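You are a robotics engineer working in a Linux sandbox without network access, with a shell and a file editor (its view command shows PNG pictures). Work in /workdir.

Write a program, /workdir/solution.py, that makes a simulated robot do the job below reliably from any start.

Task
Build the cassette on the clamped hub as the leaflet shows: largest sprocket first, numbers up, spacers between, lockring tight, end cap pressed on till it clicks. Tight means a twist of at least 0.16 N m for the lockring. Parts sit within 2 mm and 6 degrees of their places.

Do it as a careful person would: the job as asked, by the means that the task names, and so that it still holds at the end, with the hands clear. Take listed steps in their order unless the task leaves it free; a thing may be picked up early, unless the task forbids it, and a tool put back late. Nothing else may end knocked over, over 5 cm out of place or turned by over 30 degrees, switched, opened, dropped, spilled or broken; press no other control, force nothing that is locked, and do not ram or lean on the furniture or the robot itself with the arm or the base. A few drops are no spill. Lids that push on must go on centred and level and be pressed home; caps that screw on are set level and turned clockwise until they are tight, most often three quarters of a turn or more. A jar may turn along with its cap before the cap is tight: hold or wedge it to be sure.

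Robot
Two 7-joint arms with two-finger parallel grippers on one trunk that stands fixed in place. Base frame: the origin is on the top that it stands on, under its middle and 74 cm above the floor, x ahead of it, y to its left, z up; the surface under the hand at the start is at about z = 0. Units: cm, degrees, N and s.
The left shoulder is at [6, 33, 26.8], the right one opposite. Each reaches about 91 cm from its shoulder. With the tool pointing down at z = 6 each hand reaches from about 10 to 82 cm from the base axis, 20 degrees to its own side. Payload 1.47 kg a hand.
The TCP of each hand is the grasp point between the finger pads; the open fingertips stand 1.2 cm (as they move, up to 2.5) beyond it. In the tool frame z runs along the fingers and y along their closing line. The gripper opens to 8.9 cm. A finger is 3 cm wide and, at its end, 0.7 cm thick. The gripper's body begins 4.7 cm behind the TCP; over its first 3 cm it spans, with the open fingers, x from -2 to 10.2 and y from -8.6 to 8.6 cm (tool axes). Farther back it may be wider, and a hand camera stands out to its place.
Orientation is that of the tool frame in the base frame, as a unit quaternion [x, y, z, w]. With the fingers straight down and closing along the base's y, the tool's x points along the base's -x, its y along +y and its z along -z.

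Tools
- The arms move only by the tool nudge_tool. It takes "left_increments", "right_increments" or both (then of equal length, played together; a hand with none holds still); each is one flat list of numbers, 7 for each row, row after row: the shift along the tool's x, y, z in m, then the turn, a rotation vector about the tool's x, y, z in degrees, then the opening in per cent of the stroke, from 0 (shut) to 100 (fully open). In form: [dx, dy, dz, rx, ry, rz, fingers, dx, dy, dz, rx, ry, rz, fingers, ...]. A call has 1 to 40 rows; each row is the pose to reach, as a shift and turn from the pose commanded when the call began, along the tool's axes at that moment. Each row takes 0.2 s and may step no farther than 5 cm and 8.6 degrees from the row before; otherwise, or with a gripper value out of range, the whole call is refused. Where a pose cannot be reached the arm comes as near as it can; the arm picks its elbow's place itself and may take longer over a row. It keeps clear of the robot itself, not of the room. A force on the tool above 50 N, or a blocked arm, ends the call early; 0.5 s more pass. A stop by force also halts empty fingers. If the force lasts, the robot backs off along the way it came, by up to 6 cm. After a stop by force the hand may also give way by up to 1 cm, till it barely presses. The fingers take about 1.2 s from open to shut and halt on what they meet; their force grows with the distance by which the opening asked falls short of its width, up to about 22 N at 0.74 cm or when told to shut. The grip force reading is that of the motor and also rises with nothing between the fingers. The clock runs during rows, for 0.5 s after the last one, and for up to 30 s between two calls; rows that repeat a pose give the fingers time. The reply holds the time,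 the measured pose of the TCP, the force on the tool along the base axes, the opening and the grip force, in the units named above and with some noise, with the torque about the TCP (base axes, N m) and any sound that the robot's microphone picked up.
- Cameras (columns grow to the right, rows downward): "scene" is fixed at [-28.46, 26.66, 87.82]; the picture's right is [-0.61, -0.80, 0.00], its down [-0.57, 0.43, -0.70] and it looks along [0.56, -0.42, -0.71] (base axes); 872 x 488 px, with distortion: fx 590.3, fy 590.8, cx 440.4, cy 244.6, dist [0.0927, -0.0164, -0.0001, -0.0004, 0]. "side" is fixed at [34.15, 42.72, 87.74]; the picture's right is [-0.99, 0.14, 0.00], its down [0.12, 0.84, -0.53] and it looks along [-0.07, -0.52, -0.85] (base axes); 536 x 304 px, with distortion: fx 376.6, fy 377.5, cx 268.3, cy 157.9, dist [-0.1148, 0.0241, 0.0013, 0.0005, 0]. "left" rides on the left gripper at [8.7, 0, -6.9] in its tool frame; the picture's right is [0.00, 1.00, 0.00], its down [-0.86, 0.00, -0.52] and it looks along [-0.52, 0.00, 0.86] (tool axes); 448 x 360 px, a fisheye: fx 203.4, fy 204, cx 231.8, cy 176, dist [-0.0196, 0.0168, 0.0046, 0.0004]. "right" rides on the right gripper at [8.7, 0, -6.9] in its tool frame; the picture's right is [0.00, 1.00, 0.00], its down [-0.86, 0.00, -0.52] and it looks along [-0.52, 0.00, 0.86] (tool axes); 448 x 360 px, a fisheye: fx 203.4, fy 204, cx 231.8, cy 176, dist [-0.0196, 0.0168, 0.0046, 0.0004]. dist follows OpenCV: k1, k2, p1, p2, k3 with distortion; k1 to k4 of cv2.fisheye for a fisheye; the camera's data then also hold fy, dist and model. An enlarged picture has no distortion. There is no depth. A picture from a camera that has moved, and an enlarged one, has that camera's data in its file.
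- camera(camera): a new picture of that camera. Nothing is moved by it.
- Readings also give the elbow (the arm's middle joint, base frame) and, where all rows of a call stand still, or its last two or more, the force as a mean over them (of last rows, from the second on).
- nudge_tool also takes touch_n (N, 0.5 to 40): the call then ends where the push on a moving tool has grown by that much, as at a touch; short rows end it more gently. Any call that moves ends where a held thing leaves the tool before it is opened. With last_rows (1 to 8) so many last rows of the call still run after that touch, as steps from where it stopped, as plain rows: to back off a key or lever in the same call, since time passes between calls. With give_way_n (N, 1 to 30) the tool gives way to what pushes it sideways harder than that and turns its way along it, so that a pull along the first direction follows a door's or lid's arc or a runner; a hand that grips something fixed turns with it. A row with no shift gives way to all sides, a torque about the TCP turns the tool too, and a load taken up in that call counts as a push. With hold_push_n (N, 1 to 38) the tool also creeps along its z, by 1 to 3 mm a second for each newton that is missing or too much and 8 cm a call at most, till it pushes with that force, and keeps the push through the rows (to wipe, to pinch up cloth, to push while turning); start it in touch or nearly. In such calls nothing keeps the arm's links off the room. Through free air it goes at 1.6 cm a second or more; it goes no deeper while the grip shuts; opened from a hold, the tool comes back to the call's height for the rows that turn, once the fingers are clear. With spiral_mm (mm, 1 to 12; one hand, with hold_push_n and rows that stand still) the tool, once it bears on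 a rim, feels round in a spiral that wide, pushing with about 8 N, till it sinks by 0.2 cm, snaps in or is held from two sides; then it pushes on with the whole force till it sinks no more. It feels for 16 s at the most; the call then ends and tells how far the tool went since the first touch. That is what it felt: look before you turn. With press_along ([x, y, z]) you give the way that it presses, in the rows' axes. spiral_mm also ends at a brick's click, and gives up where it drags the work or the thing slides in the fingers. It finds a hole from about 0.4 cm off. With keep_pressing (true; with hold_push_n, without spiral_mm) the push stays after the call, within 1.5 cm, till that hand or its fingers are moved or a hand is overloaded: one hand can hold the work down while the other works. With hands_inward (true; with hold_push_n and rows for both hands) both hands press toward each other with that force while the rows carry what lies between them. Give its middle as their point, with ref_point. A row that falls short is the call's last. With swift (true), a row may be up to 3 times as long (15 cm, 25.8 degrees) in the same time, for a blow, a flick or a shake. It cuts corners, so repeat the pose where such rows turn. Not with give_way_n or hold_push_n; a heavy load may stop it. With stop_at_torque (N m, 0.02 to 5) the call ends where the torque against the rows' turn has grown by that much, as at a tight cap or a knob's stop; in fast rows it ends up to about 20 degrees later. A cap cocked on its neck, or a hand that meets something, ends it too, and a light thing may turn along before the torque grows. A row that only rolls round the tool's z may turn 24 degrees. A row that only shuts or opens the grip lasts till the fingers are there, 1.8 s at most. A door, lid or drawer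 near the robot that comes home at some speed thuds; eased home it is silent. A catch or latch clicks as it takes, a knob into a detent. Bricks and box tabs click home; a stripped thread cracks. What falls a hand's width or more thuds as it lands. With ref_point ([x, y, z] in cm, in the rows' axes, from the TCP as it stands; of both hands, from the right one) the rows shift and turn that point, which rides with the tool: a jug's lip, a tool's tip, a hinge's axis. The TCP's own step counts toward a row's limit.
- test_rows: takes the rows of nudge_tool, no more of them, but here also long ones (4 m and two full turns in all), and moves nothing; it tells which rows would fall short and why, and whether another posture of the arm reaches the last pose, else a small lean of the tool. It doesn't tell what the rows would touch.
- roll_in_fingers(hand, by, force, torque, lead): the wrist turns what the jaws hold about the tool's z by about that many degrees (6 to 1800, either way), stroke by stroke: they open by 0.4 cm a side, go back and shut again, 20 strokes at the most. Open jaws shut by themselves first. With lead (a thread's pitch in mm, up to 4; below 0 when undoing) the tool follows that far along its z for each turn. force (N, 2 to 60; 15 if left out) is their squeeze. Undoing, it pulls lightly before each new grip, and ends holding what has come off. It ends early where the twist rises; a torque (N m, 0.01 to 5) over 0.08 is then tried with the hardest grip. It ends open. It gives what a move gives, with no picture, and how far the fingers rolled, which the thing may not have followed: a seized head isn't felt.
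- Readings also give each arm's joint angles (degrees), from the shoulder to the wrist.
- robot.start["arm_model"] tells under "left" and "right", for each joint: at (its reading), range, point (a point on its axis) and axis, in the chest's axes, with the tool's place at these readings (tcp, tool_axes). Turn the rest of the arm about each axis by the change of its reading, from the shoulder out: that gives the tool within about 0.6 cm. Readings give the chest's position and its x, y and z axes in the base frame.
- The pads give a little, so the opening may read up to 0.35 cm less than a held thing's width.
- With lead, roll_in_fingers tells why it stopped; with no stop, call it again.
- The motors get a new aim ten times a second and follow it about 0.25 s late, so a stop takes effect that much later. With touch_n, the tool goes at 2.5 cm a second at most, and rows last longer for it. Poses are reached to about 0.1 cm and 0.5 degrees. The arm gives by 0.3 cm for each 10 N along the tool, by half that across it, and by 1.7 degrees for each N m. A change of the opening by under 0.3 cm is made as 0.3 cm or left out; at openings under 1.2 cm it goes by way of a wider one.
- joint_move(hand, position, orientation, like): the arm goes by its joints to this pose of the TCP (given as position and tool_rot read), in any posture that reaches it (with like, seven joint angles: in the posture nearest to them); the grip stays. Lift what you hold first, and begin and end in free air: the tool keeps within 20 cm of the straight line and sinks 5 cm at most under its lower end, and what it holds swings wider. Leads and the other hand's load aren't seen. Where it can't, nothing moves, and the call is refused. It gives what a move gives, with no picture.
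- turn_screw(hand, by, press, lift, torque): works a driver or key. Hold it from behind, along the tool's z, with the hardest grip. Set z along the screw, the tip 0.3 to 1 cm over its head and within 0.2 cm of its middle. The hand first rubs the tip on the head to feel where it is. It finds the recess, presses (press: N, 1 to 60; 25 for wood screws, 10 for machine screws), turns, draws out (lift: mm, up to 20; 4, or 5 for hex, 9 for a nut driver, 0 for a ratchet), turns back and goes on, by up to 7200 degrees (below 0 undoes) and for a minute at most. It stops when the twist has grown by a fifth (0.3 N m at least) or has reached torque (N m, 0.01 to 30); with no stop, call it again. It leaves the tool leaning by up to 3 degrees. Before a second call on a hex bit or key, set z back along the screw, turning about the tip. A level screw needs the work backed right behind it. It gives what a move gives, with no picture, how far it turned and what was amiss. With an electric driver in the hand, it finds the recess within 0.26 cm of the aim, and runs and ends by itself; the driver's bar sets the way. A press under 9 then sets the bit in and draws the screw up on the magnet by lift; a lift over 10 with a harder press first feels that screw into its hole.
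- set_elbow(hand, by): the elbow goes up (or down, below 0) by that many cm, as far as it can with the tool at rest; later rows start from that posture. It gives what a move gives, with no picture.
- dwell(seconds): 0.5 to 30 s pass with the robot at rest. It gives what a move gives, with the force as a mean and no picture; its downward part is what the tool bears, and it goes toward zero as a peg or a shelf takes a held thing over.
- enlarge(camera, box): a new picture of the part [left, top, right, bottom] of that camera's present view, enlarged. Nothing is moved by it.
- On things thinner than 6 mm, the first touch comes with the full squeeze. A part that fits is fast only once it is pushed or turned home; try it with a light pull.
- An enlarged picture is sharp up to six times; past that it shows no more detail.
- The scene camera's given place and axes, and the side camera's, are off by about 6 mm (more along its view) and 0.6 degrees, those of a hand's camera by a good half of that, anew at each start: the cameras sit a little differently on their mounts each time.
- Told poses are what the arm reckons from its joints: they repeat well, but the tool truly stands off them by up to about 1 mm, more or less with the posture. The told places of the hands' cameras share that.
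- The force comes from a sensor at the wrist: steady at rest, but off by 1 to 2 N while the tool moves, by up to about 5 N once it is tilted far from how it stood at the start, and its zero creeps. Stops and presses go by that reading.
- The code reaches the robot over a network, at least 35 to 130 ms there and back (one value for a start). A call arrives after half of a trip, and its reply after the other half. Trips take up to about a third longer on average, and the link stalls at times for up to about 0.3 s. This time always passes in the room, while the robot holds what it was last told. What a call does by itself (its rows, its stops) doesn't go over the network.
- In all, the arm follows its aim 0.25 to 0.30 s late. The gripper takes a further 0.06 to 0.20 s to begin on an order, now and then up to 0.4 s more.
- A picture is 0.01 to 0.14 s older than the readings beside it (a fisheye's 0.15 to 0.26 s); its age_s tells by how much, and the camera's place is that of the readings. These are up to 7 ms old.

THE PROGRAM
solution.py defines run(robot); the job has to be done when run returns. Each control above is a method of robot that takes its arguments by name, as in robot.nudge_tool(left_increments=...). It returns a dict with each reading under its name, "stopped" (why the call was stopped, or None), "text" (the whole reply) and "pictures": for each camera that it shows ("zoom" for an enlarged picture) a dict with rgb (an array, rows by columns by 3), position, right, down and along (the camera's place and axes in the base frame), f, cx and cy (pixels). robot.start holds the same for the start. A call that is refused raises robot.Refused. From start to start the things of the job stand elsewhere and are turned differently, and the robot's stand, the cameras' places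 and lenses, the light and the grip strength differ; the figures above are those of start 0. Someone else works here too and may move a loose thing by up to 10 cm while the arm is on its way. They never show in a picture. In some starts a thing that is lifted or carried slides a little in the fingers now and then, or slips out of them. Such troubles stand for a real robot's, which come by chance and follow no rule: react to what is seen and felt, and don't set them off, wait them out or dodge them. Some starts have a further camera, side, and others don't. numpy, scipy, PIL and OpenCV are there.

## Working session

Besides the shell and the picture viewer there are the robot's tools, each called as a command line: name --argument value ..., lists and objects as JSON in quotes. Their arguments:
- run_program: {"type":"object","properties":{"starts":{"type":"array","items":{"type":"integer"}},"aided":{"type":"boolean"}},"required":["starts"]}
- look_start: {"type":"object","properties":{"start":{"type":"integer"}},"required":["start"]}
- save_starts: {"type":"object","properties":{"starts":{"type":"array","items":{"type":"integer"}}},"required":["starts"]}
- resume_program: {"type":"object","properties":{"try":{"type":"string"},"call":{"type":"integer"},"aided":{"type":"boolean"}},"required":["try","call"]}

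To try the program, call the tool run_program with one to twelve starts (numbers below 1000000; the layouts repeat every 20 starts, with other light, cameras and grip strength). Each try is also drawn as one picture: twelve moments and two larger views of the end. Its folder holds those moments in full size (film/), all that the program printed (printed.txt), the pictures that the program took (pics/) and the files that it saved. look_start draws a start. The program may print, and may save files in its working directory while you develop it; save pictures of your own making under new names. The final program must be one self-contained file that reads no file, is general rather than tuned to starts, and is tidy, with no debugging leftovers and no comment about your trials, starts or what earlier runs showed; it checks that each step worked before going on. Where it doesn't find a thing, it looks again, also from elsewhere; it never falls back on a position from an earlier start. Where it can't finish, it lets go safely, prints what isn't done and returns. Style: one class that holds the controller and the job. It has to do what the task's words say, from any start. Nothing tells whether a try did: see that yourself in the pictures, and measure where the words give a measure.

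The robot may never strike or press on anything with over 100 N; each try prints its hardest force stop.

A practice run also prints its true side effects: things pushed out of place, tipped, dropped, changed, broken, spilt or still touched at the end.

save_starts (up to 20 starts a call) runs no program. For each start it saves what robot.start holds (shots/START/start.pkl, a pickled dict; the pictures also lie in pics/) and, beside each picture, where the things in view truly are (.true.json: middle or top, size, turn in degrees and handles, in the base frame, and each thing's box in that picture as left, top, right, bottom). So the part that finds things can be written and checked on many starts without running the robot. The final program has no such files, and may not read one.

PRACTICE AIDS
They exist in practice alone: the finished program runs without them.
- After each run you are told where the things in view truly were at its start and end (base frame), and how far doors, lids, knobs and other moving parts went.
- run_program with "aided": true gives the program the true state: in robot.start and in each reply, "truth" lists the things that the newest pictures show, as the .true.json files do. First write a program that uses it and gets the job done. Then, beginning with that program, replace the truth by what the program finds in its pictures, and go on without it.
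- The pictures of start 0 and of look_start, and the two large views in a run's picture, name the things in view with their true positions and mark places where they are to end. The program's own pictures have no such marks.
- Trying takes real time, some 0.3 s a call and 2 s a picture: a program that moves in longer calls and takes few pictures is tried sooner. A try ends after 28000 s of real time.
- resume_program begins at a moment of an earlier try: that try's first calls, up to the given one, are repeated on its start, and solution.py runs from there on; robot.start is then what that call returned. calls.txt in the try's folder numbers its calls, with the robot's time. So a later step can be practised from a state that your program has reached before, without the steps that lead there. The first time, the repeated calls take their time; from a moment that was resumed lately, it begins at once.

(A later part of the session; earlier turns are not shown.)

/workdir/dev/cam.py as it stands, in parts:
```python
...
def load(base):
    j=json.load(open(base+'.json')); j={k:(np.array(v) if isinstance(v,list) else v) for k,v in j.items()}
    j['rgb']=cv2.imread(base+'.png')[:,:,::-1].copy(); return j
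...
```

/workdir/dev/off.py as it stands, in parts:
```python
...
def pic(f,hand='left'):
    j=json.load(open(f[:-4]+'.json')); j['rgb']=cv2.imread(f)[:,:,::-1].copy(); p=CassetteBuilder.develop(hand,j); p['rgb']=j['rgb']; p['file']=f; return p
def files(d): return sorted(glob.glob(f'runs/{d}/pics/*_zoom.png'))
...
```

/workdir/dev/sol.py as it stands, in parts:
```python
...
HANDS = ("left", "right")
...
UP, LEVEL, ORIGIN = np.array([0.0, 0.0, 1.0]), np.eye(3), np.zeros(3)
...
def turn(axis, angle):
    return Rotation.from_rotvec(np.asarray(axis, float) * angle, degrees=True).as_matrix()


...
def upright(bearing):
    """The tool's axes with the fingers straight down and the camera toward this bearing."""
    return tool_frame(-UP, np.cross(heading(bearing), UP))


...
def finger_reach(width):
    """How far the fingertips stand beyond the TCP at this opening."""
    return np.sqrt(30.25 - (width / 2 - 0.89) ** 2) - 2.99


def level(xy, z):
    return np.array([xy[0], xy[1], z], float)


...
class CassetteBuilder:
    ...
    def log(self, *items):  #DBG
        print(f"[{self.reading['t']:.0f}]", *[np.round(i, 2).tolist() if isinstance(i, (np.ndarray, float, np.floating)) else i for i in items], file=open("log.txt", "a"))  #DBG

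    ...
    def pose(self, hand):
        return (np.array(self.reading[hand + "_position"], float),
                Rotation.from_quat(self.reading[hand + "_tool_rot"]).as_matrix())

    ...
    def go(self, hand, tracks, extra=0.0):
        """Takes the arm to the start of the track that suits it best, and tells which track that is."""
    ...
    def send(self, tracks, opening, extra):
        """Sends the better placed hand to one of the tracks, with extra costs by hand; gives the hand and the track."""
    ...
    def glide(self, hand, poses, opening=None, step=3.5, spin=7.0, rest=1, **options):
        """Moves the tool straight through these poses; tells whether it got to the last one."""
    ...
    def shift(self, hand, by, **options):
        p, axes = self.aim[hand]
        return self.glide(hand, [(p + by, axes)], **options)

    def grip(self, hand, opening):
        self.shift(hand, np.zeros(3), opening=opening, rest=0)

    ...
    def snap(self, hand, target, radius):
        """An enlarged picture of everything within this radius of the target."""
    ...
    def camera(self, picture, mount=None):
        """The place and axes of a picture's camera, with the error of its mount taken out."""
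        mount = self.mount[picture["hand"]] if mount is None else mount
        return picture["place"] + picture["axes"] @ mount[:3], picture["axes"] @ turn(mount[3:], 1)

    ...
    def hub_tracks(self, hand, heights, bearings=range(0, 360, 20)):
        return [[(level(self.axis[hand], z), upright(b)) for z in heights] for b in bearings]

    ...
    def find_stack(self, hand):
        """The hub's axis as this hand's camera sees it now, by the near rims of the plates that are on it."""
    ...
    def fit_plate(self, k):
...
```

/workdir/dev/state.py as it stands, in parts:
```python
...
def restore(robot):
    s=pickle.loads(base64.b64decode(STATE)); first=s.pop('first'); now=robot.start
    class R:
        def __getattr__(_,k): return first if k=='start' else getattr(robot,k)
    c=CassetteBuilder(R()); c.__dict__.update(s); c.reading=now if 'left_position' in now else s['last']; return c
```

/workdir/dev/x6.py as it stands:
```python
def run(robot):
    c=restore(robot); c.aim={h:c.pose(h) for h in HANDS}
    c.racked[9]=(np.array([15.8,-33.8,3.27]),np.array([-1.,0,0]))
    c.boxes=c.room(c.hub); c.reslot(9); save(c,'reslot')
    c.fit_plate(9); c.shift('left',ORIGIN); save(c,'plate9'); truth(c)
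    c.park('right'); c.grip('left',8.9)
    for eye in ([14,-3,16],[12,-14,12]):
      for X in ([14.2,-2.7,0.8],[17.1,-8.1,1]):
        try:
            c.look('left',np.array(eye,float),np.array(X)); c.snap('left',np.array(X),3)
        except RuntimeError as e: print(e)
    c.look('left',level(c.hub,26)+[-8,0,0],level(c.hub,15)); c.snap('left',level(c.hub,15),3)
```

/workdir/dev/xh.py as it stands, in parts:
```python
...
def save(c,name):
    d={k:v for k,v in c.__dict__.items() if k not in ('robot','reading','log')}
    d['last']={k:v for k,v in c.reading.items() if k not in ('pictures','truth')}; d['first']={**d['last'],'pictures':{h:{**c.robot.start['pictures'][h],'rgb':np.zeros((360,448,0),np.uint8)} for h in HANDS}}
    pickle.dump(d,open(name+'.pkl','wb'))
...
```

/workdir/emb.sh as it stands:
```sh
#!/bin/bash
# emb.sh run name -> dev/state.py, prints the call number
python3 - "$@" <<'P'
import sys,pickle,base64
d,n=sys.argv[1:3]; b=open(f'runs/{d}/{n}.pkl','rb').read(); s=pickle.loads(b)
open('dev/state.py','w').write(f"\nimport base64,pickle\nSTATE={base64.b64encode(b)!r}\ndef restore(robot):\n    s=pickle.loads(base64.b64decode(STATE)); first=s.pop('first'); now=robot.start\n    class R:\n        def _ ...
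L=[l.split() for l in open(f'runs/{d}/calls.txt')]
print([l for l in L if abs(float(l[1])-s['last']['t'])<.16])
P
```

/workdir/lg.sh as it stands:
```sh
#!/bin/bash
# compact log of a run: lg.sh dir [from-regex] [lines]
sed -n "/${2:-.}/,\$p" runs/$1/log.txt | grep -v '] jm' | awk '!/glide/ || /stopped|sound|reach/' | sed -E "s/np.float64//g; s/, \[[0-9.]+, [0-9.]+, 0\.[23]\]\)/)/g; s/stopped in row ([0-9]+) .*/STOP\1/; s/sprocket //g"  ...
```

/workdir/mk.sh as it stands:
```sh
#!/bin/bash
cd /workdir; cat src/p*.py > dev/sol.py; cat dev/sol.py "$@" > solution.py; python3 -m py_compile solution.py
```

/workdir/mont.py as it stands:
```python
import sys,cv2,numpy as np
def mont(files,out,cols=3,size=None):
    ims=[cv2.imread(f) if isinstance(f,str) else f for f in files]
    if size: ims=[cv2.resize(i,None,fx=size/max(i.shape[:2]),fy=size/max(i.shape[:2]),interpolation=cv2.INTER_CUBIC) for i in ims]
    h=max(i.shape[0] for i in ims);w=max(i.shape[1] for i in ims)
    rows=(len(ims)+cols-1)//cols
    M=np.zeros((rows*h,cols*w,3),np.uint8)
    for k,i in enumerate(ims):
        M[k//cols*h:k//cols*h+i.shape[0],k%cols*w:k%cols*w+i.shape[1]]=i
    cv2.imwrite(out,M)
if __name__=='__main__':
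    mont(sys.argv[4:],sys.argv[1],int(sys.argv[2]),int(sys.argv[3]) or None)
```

View /workdir/runs/018_start0/film.png

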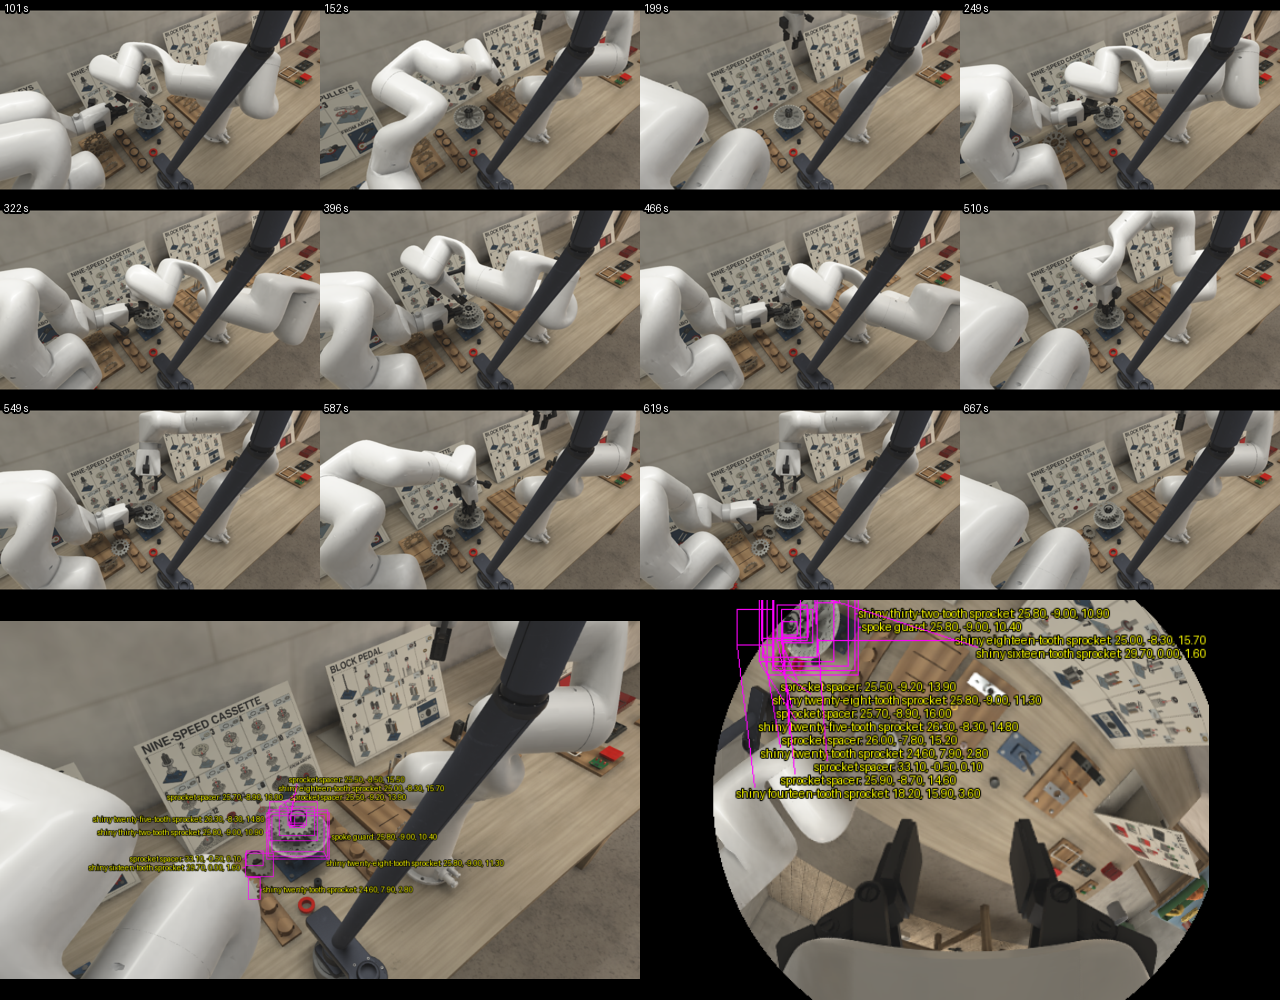

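```bash
cd /workdir; grep -v "jm\|TRUTH" runs/018_start0/log.txt | awk -F'[][]' '($2>228 && $2<262)||($2>450&&$2<470)' | cut -c1-150 | grep -v "glide right"; grep -n "twenty-five" runs/018_start0/log.txt | head -3 | cut -c1-420; python3 - <<'E'
import sys; sys.path.insert(0,'dev')
from off import *
F=[f for f in files('018_start0') if pic(f)['place'][2]>33]
print([f[-12:-9] for f in F])
mont(F[:18],'v/a.png',6,300)
E
```

```text
[231] glide left [27.9, 13.94, 19.26] err [0.03, -0.03, -0.01] 0.35 w 1.84 F [-0.6, -0.5, 0.4]  []
[232] glide left [27.9, 14.11, 15.27] err [0.0, 0.01, -0.02] 0.44 w 1.84 F [-1.1, 0.1, 0.3]  []
[234] glide left [27.9, 14.64, 12.32] err [-0.01, -0.04, -0.01] 0.28 w 1.84 F [-0.6, -0.5, 0.2]  []
[236] glide left [27.9, 14.64, 12.32] err [-0.01, -0.04, -0.01] 0.28 w 0.14 F [-1.0, -0.3, 0.5]  []
[237] glide left [27.9, 14.64, 20.32] err [-0.04, 0.01, -0.82] 0.15 w 0.0 F [-0.8, -0.5, 0.6] stopped in row 6 (left hand): the held thing left the to
[242] glide left [28.12, -2.88, 20.91] err [-0.02, -0.01, 0.02] 0.15 w 0.0 F [-1.3, -2.2, -1.8]  []
[242] glide left [28.12, -2.88, 18.21] err [0.05, -0.02, 0.05] 0.19 w 0.0 F [-1.5, -1.7, -2.0]  []
[246] feed 3 axle [25.77, -8.98, 0.0] 1.0 plate [25.71, -8.87, 17.11] 0.17 twist 0.39 offset [-0.2, -0.14, 6.55] n [-4.55, -7.98]
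[247] glide left [28.13, -2.96, 16.77] err [-0.01, -0.09, -0.03] 0.1 w 0.0 F [-1.5, -1.8, -1.7]  []
[247] feed 3 axle [25.77, -8.97, 0.0] 1.0 plate [25.79, -8.93, 15.65] 0.18 twist -0.84 offset [-0.22, -0.18, 6.41] n [-10.0, -5.2]
[248] glide left [28.18, -3.13, 16.39] err [0.04, 0.04, -0.02] 0.2 w 0.0 F [-1.2, -1.9, -1.4]  []
[251] glide left [28.18, -3.13, 14.59] err [-0.01, 0.02, 0.03] 0.2 w 0.0 F [-1.5, -1.8, -1.8]  []
[252] glide left [28.18, -3.13, 14.59] err [-0.01, 0.02, 0.03] 0.23 w 0.79 F [-1.6, -1.7, -1.8]  []
[254] glide left [29.91, 1.51, 15.3] err [-0.03, -0.04, 0.06] 0.23 w 0.79 F [-1.4, -1.5, -2.0]  []
[254] seated? [-0.03, 0.05, 14.37] 11.76 [0.24, -0.16] -100.05 0.36
[256] glide left [29.91, 1.51, 20.3] err [-0.05, -0.03, 0.02] 0.23 w 0.79 F [-1.3, -1.6, -2.0]  []
[452] glide left [23.1, 14.79, 9.53] err [-0.01, 0.02, 0.06] 0.15 w 1.84 F [-0.4, -0.7, 0.2]  []
[453] glide left [23.1, 14.79, 9.53] err [-0.01, 0.02, 0.07] 0.15 w 0.14 F [-0.4, -0.6, 0.3]  []
[455] glide left [23.1, 14.79, 17.53] err [0.01, -0.02, -0.5] 0.18 w 0.0 F [-0.7, -0.3, 0.1] stopped in row 6 (left hand): the held thing left the too
[459] glide left [27.64, -4.19, 20.71] err [0.03, -0.04, -0.0] 0.35 w 0.0 F [-1.4, -1.9, -1.8]  []
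[459] glide left [27.64, -4.19, 18.01] err [0.03, -0.04, -0.02] 0.16 w 0.0 F [-1.0, -1.5, -1.4]  []
[463] feed 6 axle [25.8, -8.96, 0.0] 0.8 plate [26.08, -9.17, 17.34] 0.15 twist 0.2 offset [0.32, 0.09, 5.24] n [1.87, -6.18]
[465] glide left [27.27, -3.96, 16.35] err [-0.01, -0.06, 0.03] 0.2 w 0.0 F [-1.0, -1.7, -1.2]  []
[465] feed 6 axle [25.8, -8.95, 0.0] 0.76 plate [25.84, -8.87, 16.0] 0.19 twist 0.15 offset [0.33, 0.34, 5.05] n [3.04, -7.92]
[466] glide left [27.21, -4.1, 15.68] err [-0.02, -0.01, 0.03] 0.22 w 0.0 F [-1.2, -1.5, 0.0]  []
[468] glide left [27.21, -4.1, 13.88] err [0.12, 0.06, 0.55] 0.13 w 0.0 F [-0.5, -0.9, -1.1] stopped in row 7 (left hand): the force on the tool chang
172:[322] TRUTH hover [('spoke guard', [25.8, -9.0, 10.4], [14.2, 14.2, 0.2]), ('thirty-two', [25.8, -9.0, 10.9], [13.4, 13.4, 0.2]), ('sprocket spacer', [24.7, -9.3, 14.7], [4.2, 4.2, 0.3]), ('twenty-eight', [25.8, -9.0, 11.3], [11.7, 11.7, 0.2]), ('twenty-five', [25.8, -9.0, 15.3], [10.5, 10.5, 0.2]), ('sprocket spacer', [25.8, -9.0, 11.1], [4.2, 4.2, 0.3]), ('sprocket spacer', [26.3, -8.9, 15.1], [4.2, 4.2, 0.3])]
174:[324] TRUTH low [('spoke guard', [25.8, -9.0, 10.4], [14.2, 14.2, 0.2]), ('thirty-two', [25.8, -9.0, 10.9], [13.4, 13.4, 0.2]), ('sprocket spacer', [24.8, -9.4, 14.6], [4.2, 4.2, 0.3]), ('twenty-eight', [25.8, -9.0, 11.3], [11.7, 11.7, 0.2]), ('twenty-five', [25.8, -9.1, 15.2], [10.5, 10.5, 0.2]), ('sprocket spacer', [25.8, -9.0, 11.1], [4.2, 4.2, 0.3]), ('sprocket spacer', [26.4, -8.9, 15.0], [4.2, 4.2, 0.3])]
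177:[327] TRUTH away [('spoke guard', [25.8, -9.0, 10.4], [14.2, 14.2, 0.2]), ('thirty-two', [25.8, -9.0, 10.9], [13.4, 13.4, 0.2]), ('sprocket spacer', [24.8, -9.4, 14.4], [4.2, 4.2, 0.3]), ('twenty-eight', [25.8, -9.0, 11.3], [11.7, 11.7, 0.2]), ('twenty-five', [25.7, -9.0, 15.1], [10.5, 10.5, 0.2]), ('sprocket spacer', [25.8, -9.0, 11.1], [4.2, 4.2, 0.3]), ('sprocket spacer', [26.3, -8.9, 15.0], [4.2, 4.2, 0.3])]
['159', '162', '167', '171', '226', '229', '234', '238', '291', '293', '298', '302', '355', '357', '362', '366', '419', '422', '427', '431', '488', '490', '495', '499', '550', '552', '557', '561']
```

View /workdir/v/a.png

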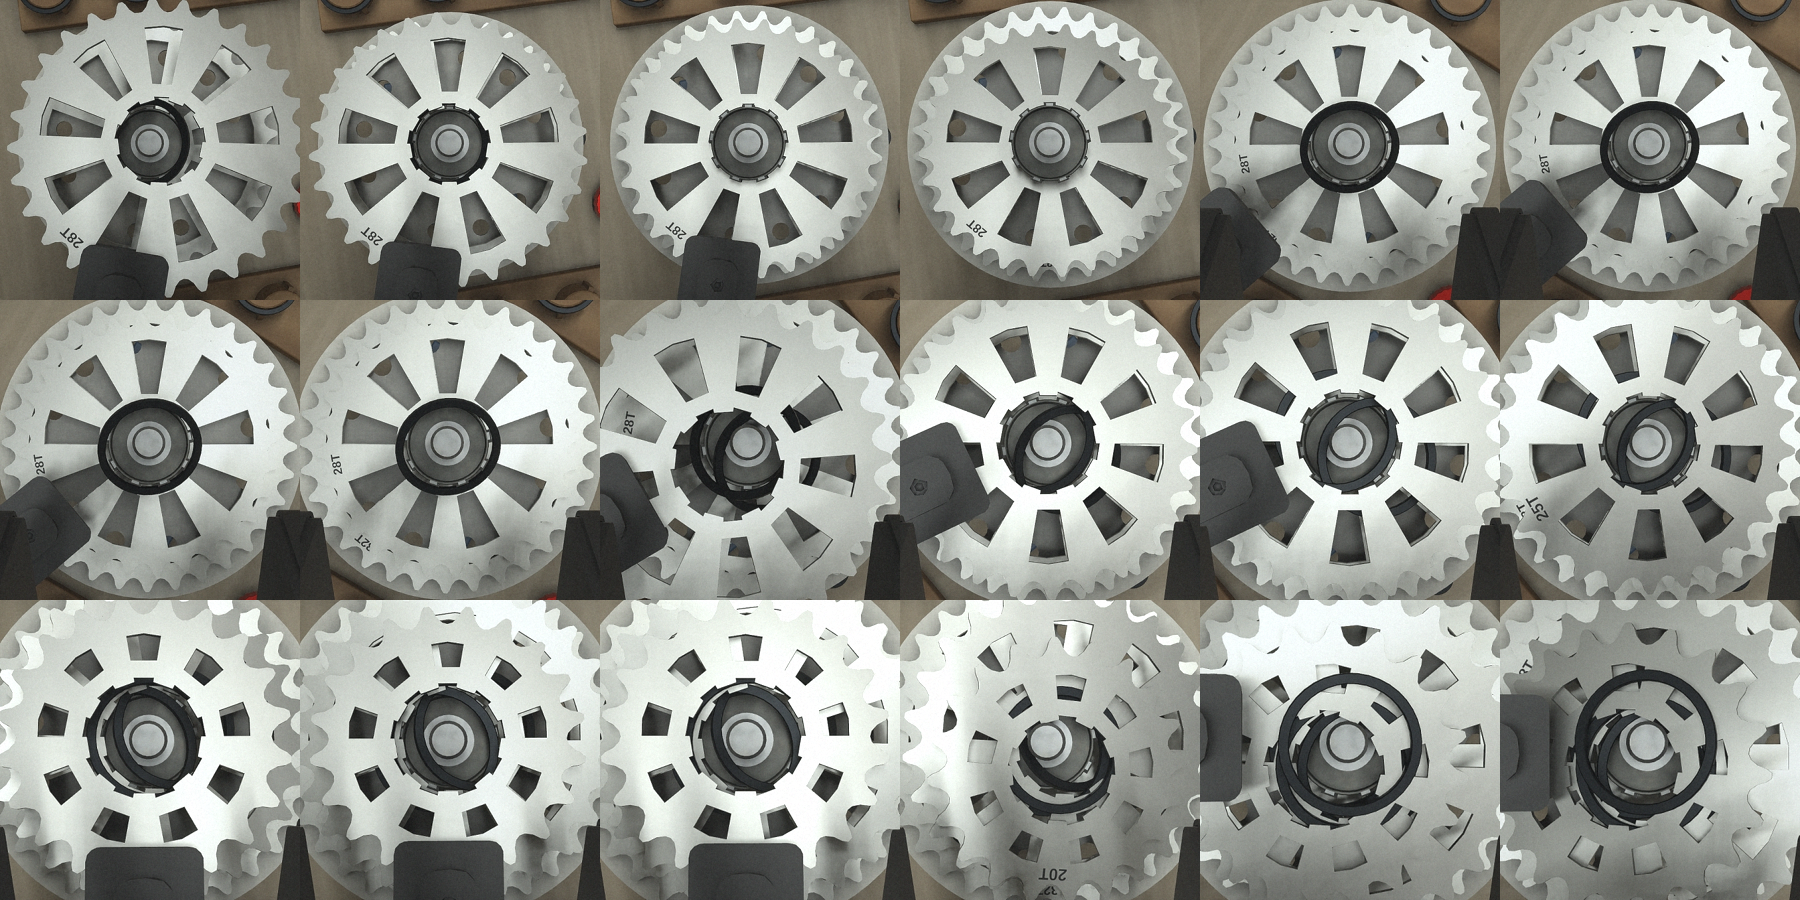

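```bash
cd /workdir; grep -v "jm\|TRUTH" runs/018_start0/log.txt | grep "w 0.1[0-9]\|w 0.[23]\|feed" | awk -F'[][]' '($2>262 && $2<640)' | cut -c1-110 | awk '!(/glide/ && $6+0>14)' | head -40; sed -n '/^def run/,$p' runs/018_start0/solution.py | cut -c1-170 | head -30
```

```text
[319] feed 4 axle [25.79, -8.97, 0.0] 0.75 plate [25.65, -8.05, 17.47] 0.4 twist -4.83 offset [0.41, -0.05, 5.
[321] feed 4 axle [25.79, -8.97, 0.0] 0.83 plate [25.78, -8.99, 15.72] 0.4 twist 0.08 offset [0.43, -0.08, 5.0
[381] glide left [20.6, -34.02, 10.42] err [0.03, 0.03, 0.03] 0.04 w 0.14 F [-1.0, -1.0, 0.2]  []
[393] feed 5 axle [25.79, -8.99, 0.0] 0.93 plate [25.9, -9.06, 17.29] 0.72 twist 0.04 offset [0.03, -0.04, 5.5
[395] feed 5 axle [25.79, -8.98, 0.0] 0.93 plate [25.8, -9.02, 15.93] 0.69 twist 0.08 offset [0.03, -0.01, 5.6
[453] glide left [23.1, 14.79, 9.53] err [-0.01, 0.02, 0.07] 0.15 w 0.14 F [-0.4, -0.6, 0.3]  []
[463] feed 6 axle [25.8, -8.96, 0.0] 0.8 plate [26.08, -9.17, 17.34] 0.15 twist 0.2 offset [0.32, 0.09, 5.24] 
[465] feed 6 axle [25.8, -8.95, 0.0] 0.76 plate [25.84, -8.87, 16.0] 0.19 twist 0.15 offset [0.33, 0.34, 5.05]
[534] glide left [25.4, -34.02, 8.81] err [-0.06, -0.01, -0.02] 0.15 w 0.14 F [-0.6, -0.6, 0.4]  []
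[544] feed 7 axle [25.75, -8.99, 0.0] 0.85 plate [25.74, -9.37, 17.33] 0.53 twist -0.33 offset [-0.05, 0.1, 5.
[546] feed 7 axle [25.75, -8.99, 0.0] 0.84 plate [25.72, -9.0, 15.95] 0.6 twist 0.29 offset [-0.02, 0.11, 5.13
[612] feed 8 axle [25.75, -8.99, 0.0] 0.82 plate [26.58, -9.0, 17.34] 0.14 twist 6.43 offset [-0.65, 0.0, 4.1]
[614] feed 8 axle [25.74, -8.98, 0.0] 0.68 plate [25.95, -9.05, 16.27] 0.07 twist 0.29 offset [-0.6, 0.01, 4.0
def run(robot):
    c=restore(robot); SP=c.SP; c.aim={h:c.pose(h) for h in HANDS}; c.glide('right',[(c.aim['right'][0]+UP*9,c.aim['right'][1])])
    spacer(c,1,SP)
    for k in range(2,10):
        plate(c,k); c.SP=SP; c.shift('left',np.zeros(3)); save(c,f'plate{k}'); c.log('SAVED plate',k)
        if 0<k<9: spacer(c,k,SP); save(c,f'spacer{k}'); c.log('SAVED spacer',k)
```

```bash
cd /workdir; grep -v "TRUTH" runs/018_start0/log.txt | awk -F'[][]' '($2>296 && $2<318)' | cut -c1-170;  grep -v "TRUTH" runs/018_start0/log.txt | awk -F'[][]' '($2>596 && $2<611)' | cut -c1-150
```

```text
[297] glide right [25.89, -8.93, 22.0] err [-0.08, -0.06, -0.02] 0.19 w 4.97 F [0.4, 0.1, -0.7]  []
[297] SAVED spacer 3
[297] holds 4 [(38, 'left', 0, -1, 80), (38, 'left', 0, 1, 80), (39, 'right', 0, -1, -80), (57, 'left', -10, -1, 70), (57, 'left', -10, 1, 70)]
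[299] jm right [25.55, -46.69, 44.29] [-35.0, -40.0, 0.0, 115.0, 0.0, 105.0, 20.7] dq 1.0 None
[301] glide left [25.55, 46.69, 44.29] err [-0.01, 0.02, -0.02] 0.2 w 1.8 F [-0.6, -0.8, 0.3]  []
[304] jm left [32.7, 15.76, 18.22] [-37.19, -57.81, 58.91, 146.4, 47.52, 78.33, 81.79] dq 1.71 None
[305] glide left [32.7, 15.76, 18.22] err [0.02, -0.0, -0.03] 0.26 w 1.8 F [-0.6, -0.5, 0.2]  []
[306] glide left [32.7, 15.77, 14.22] err [0.01, 0.01, -0.03] 0.22 w 1.8 F [-0.7, -0.9, -0.2]  []
[308] glide left [32.7, 15.78, 11.22] err [-0.06, 0.02, -0.02] 0.26 w 1.8 F [-1.0, -0.9, 0.2]  []
[309] glide left [32.7, 15.78, 11.22] err [-0.06, -0.02, 0.24] 0.81 w 1.4 F [-2.9, -0.5, 6.2]  []
[311] glide left [32.7, 15.78, 19.22] err [0.02, -0.02, -0.02] 0.22 w 0.14 F [-0.9, -0.5, -0.7]  []
[313] jm left [30.79, 3.63, 25.51] [-31.96, -41.48, 45.28, 149.54, 80.28, 90.97, 101.27] dq 1.36 None
[314] jm left [26.93, -3.18, 20.82] [-12.8, -11.94, 42.37, 158.98, 106.21, 80.41, 121.2] dq 2.2 None
[315] glide left [26.93, -3.18, 20.82] err [0.03, 0.0, -0.01] 0.18 w 0.14 F [-1.0, -1.9, -1.6]  []
[316] glide left [26.93, -3.18, 18.12] err [0.04, 0.02, 0.02] 0.18 w 0.14 F [-1.4, -2.0, -2.0]  []
[597] jm left [18.2, 12.79, 14.62] [1.52, -51.05, 60.87, 151.87, 28.98, 78.29, 123.25] dq 0.22 None
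[598] glide left [18.2, 12.79, 14.62] err [-0.01, -0.04, 0.0] 0.34 w 1.76 F [-0.6, -0.1, 0.8]  []
[599] glide left [18.2, 13.13, 10.68] err [-0.06, -0.01, 0.04] 0.23 w 1.76 F [-0.9, -0.6, 0.3]  []
[601] glide left [18.2, 14.17, 7.86] err [0.07, -0.23, 0.33] 0.5 w 1.8 F [-0.2, -0.4, 2.0] stopped in row 2 (left hand): the force on the tool changed
[602] glide left [18.27, 13.94, 8.19] err [0.11, -0.13, 0.21] 0.74 w 1.4 F [0.2, -0.9, 7.0]  []
[604] glide left [18.2, 14.17, 15.86] err [0.0, 0.05, 0.04] 0.41 w 0.14 F [-1.1, -0.5, 0.0]  []
[606] jm left [21.98, -10.73, 22.43] [-9.25, 4.1, 53.02, 134.85, 75.43, 71.39, 109.56] dq 0.25 None
[608] jm left [28.11, -5.15, 20.62] [-22.16, 12.19, 51.13, 139.89, 79.02, 76.24, 123.74] dq 2.03 None
[608] glide left [28.11, -5.15, 20.62] err [-0.02, -0.06, 0.0] 0.21 w 0.14 F [-1.6, -1.5, -2.9]  []
[609] glide left [28.11, -5.15, 17.92] err [-0.02, 0.02, 0.0] 0.23 w 0.14 F [-1.8, -1.7, -2.9]  []
```

View /workdir/v/c.png

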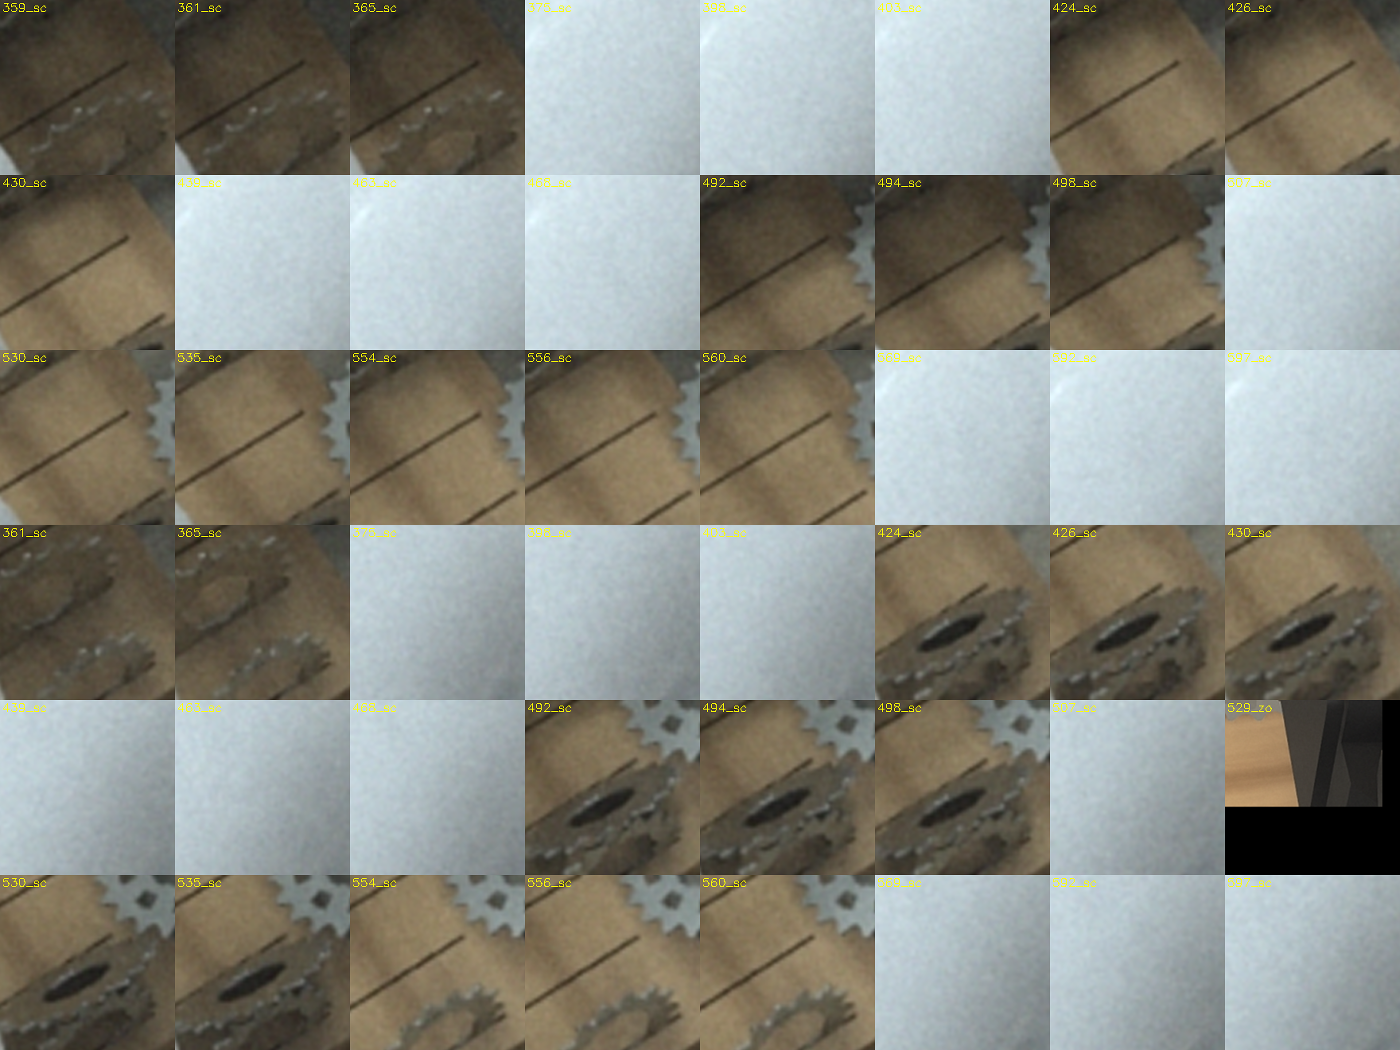

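```bash
cd /workdir; ./emb.sh 026_start0 reslot; sed -i '/c.racked\[9\]=/d; /c.reslot(9)/d' dev/x6.py; ./mk.sh dev/true.py dev/xh.py dev/state.py dev/x6.py; rm -f v/a.png
```

```text
[['525', '738.7', 's', 'nudge_tool'], ['526', '738.8', 's', 'enlarge']]
```

```bash
cd /workdir; python3 - <<'E'
s=open('dev/x6.py').read()
s=s.replace("    c.fit_plate(9); c.shift","""    R=dict(c.racked)
    for _ in range(3):
        try: c.fit_plate(9); break
        except RuntimeError as e: c.log('FAIL',e); c.racked=dict(R); c.load={h:np.zeros((0,4)) for h in HANDS}
    c.shift""")
open('dev/x6.py','w').write(s)
E
./mk.sh dev/true.py dev/xh.py dev/state.py dev/x6.py
```

```text
(no output)
```

resume_program --try "026_start0" --call 526 --aided true

```text
start 0: the program ran to its end; ended at 830 s after 64 calls; force stops 0; side effects: none; picture: runs/027_start0/film.png
truly, at the start (base frame, cm): spoke guard middle [35.2, -34.0, 7.7], turned -90.0 degrees; shiny thirty-two-tooth sprocket middle [37.6, 15.8, 7.3], turned -90.0 degrees; sprocket spacer middle [12.4, 4.3, 2.7], turned -90.0 degrees; shiny twenty-eight-tooth sprocket middle [30.3, -34.0, 6.5], turned -90.0 degrees; sprocket spacer middle [11.9, -20.6, 2.7], turned -93.0 degrees; shiny twenty-five-tooth sprocket middle [27.9, 15.8, 5.9], turned -90.0 degrees; sprocket spacer middle [18.8, 4.2, 2.7], turned -90.0 degrees; shiny twenty-two-tooth sprocket middle [32.7, 15.8, 5.3], turned -90.0 degrees; sprocket spacer middle [18.3, -20.9, 2.7], turned -93.0 degrees; shiny twenty-tooth sprocket middle [20.6, -34.0, 4.9], turned -90.0 degrees; sprocket spacer middle [25.2, 4.2, 2.7], turned -90.0 degrees; shiny eighteen-tooth sprocket middle [23.1, 15.7, 4.5], turned -90.0 degrees; sprocket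 spacer middle [24.7, -21.2, 2.7], turned -93.0 degrees; shiny sixteen-tooth sprocket middle [25.4, -34.0, 4.1], turned -90.0 degrees; sprocket spacer middle [31.6, 4.2, 2.7], turned -90.0 degrees; shiny fourteen-tooth sprocket middle [18.2, 15.7, 3.7], turned -90.0 degrees
truly, at the end (base frame, cm): spoke guard middle [25.8, -9.0, 10.4], turned -54.0 degrees; shiny thirty-two-tooth sprocket middle [25.8, -9.0, 10.9], turned -10.0 degrees; shiny twenty-eight-tooth sprocket middle [25.8, -9.0, 11.3], turned -50.0 degrees; shiny twenty-five-tooth sprocket middle [25.8, -9.0, 11.8], turned -10.0 degrees; shiny twenty-two-tooth sprocket middle [25.8, -9.0, 12.2], turned -10.0 degrees; sprocket spacer middle [25.8, -9.0, 14.1], turned -83.0 degrees; shiny twenty-tooth sprocket middle [25.8, -9.0, 12.6], turned -10.0 degrees; shiny eighteen-tooth sprocket middle [25.8, -9.0, 13.0], turned -170.0 degrees; shiny sixteen-tooth sprocket middle [25.8, -9.0, 13.4], turned -50.0 degrees; shiny fourteen-tooth sprocket middle [25.8, -9.0, 13.9], turned -130.0 degrees; shiny twelve-tooth sprocket middle [25.8, -9.0, 14.3], turned -50.0 degrees; lockring middle [14.2, -2.7, 0.7], turned -111.0 degrees; axle end cap middle [17.1, -8.1, 1.0], turned -85.0 degrees; peg board middle [22.0, 4.2, 1.5], turned -90.0 degrees; peg board middle [21.5, -21.0, 1.5], turned -93.0 degrees; leaflet middle [51.7, -9.0, 13.3], turned -87.0 degrees
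the left arm cannot get to its work
the left arm cannot get to its work
```

```bash
cd /workdir; ./lg.sh 027_start0; ls runs/027_start0/pics/*zoom.png | wc -l; python3 mont.py v/a.png 4 448 $(ls runs/027_start0/pics/*zoom.png | tail -12)
```

```text
[739] send {'left': 20, 'right': 60}
[751] hold 9 left (10, 1) 60
[769] offered 9 slide [-0.13, 0.1, -0.13] 0.46
[771] offered 9 slide [-0.12, 0.08, -0.11] 0.42
[785] held 9 [0.07, -0.03, 1.91] [0.22, 0.35] 0.62 5.29
[785] stack [-0.01, 0.01, -0.02] 0.51
[787] held 9 [-0.01, 0.01, 1.94] [0.36, 0.33] 0.6 5.29
[787] stack [0.0, 0.01, -0.03] 0.45
[791] glide right [25.77, -8.94, 16.01] err [0.03, -0.01, 0.4] 0.22 w 5.29 F [-0.2, -0.7, -0.7] STOP6
[791] small at 0.13 [-0.2, -0.7, -0.7]
[796] on hub 9 [-0.01, 0.0, 0.03] [0.71, 0.97] 0.03 0.74
[798] TRUTH  10.4 10.9 11.3 11.8 12.2 12.6 13.0 13.4 13.6 13.9 14.1 14.3
11
```

View /workdir/v/a.png

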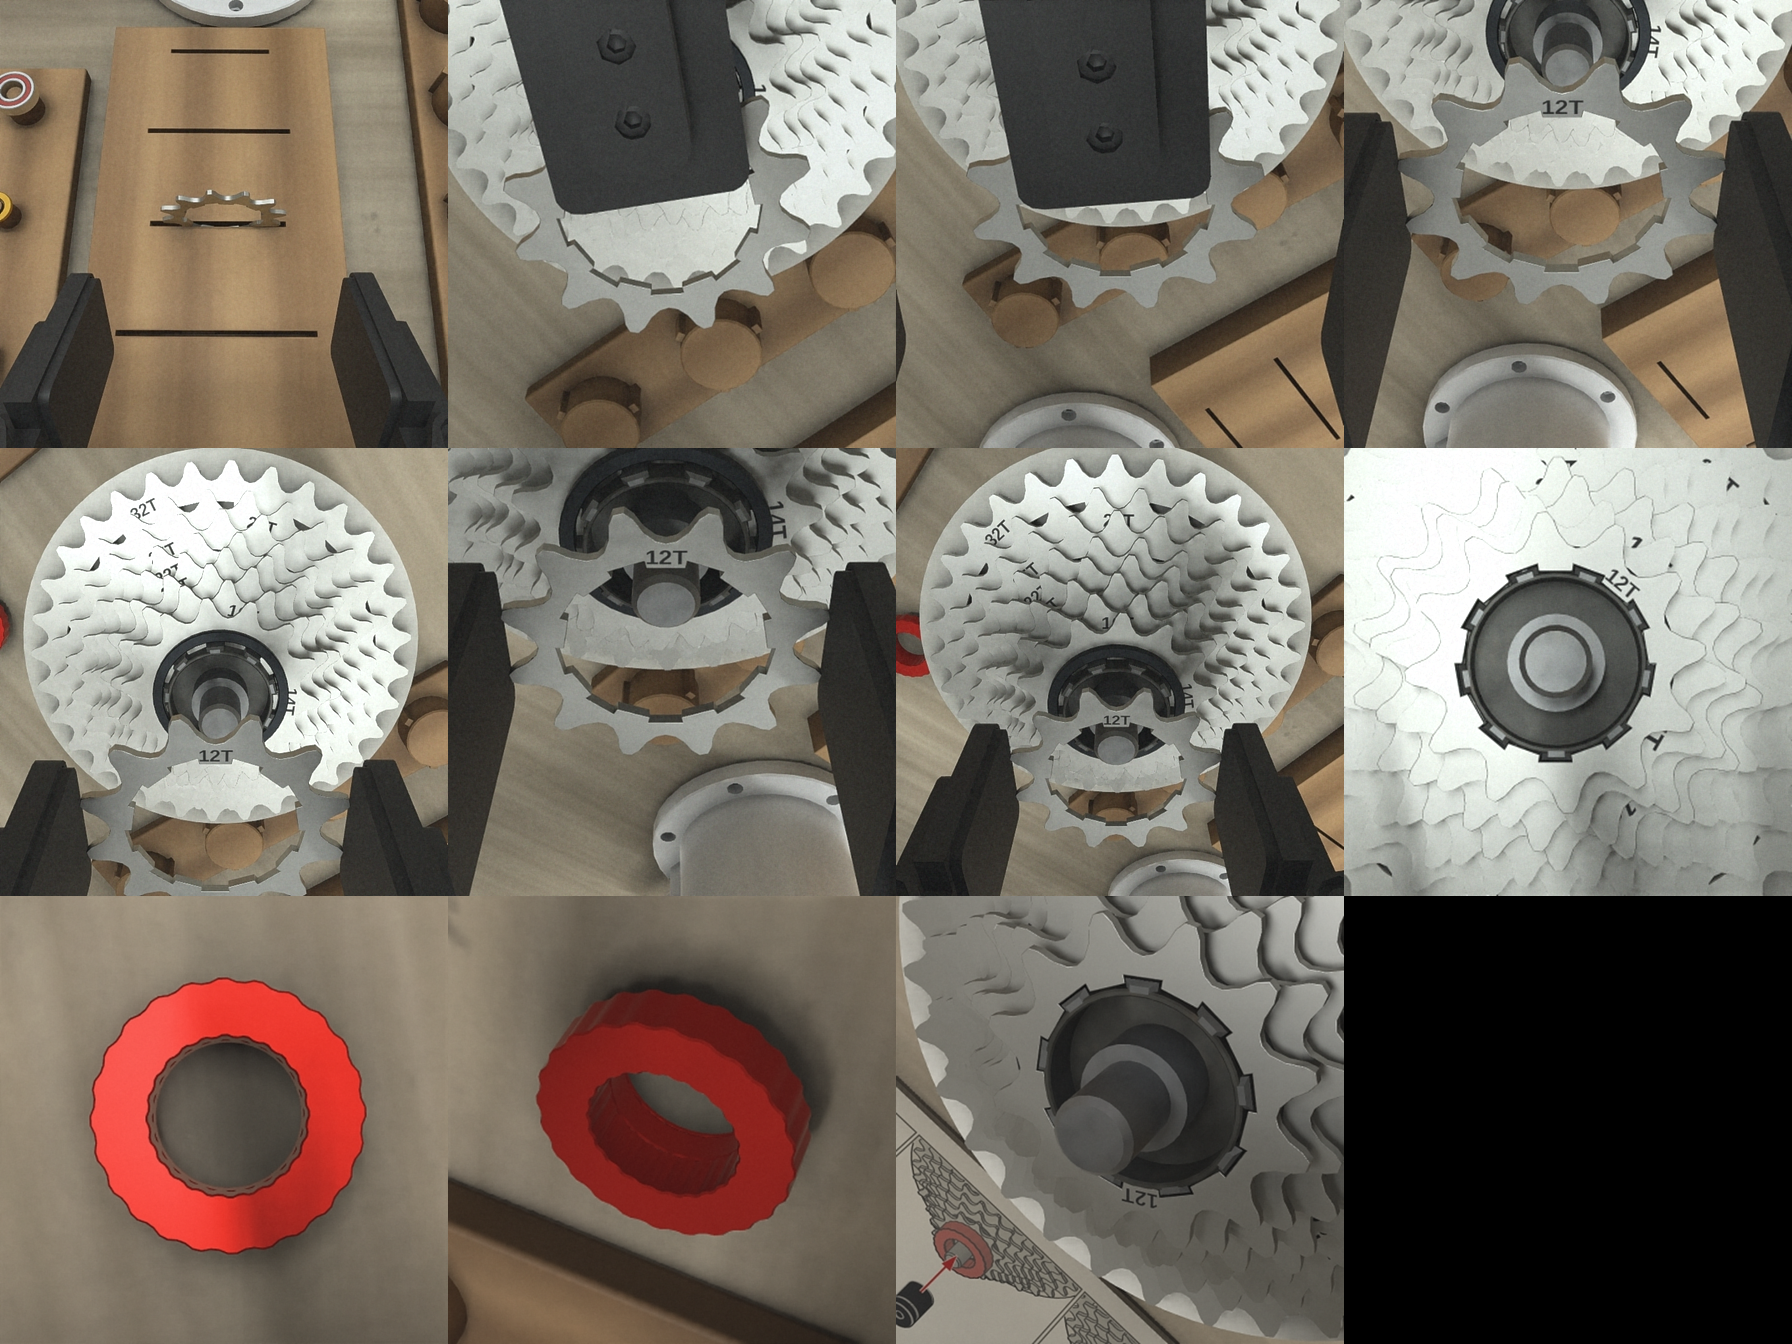

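```bash
cd /workdir; ./emb.sh 027_start0 plate9; cat > dev/x6.py <<'E'
def loose_tracks(middle, width, depth):
    out=[]
    for lean in (0,15,25,35,45,-15,-25,-35,-45):
        for b in range(0,360,20):
            axes=upright(b); axes=turn(axes[:,1],lean)@axes; along=axes[:,2]
            low=axes[:,0]*np.sign(-axes[2,0]) if lean else 0*UP
            g=middle+along*(depth-finger_reach(width))-low*0.6
            out.append((lean,[(g-along*8,axes),(g-along*5,axes),(g,axes),(g+UP*1-along*4,axes)]))
    return out
def run(robot):
    c=restore(robot); c.aim={h:c.pose(h) for h in HANDS}
    for t in robot.camera(camera='right')['truth']+robot.camera(camera='scene')['truth']:
        if 'lock' in t['name'] or 'cap' in t['name'] or 'hub' in t['name']: c.log(t)
    m=np.array([14.2,-2.7,0.95]); O=loose_tracks(m,4.0,0.4); ex=np.array([4*abs(l) for l,_ in O])
    hand,n=c.send([t for _,t in O],5.5,{h:ex for h in HANDS}); lean,T=O[n]; c.log('lean',lean,hand)
    c.glide(hand,T[1:2]); c.snap(hand,m,3.2); c.glide(hand,T[2:3],touch_n=5); c.grip(hand,0); p,ax=c.pose(hand); off=(m-p)@ax
    c.glide(hand,T[3:],step=1.5); c.load[hand]=np.array([[*off,2.3]])
    tr=[[(level(c.axis[hand],z)-turn(UP,b)@ax@off,turn(UP,b)@ax) for z in (20,18,15)] for b in range(0,360,20)]
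    T=tr[c.go(hand,tr)]; c.glide(hand,T[1:2]); c.snap(hand,level(c.axis[hand],18),3.2); axis=c.find_stack(hand); ax=T[0][1]
    c.glide(hand,[(level(axis,16.2)-ax@off,ax)]); c.snap(hand,level(c.axis[hand],15.5),3.2)
    c.glide(hand,[(level(axis,14.2)-ax@off,ax)],step=.3,touch_n=6); c.log('ring middle at',c.pose(hand)[0]+ax@off); c.snap(hand,level(c.axis[hand],15),3.2)
    c.grip(hand,5.2); c.load[hand]=np.zeros((0,4)); c.snap(hand,level(c.axis[hand],15),3.2); c.shift(hand,6*UP)
    tr=c.hub_tracks(hand,(22,19,17)); T=tr[c.go(hand,tr)]; c.glide(hand,T[1:2]); c.snap(hand,level(c.axis[hand],15),3.2); c.hand=hand; save(c,'ringset')
E
./mk.sh dev/true.py dev/xh.py dev/state.py dev/x6.py; rm -f v/a.png; tail -32 runs/027_start0/calls.txt | head -8
```

```text
[['569', '798.0', 's', 'nudge_tool'], ['570', '798.1', 's', 'camera']]
559 787.4 s nudge_tool
560 787.5 s enlarge
561 787.7 s enlarge
562 789.2 s nudge_tool
563 791.1 s nudge_tool
564 792.3 s nudge_tool
565 793.5 s nudge_tool
566 795.5 s joint_move
```

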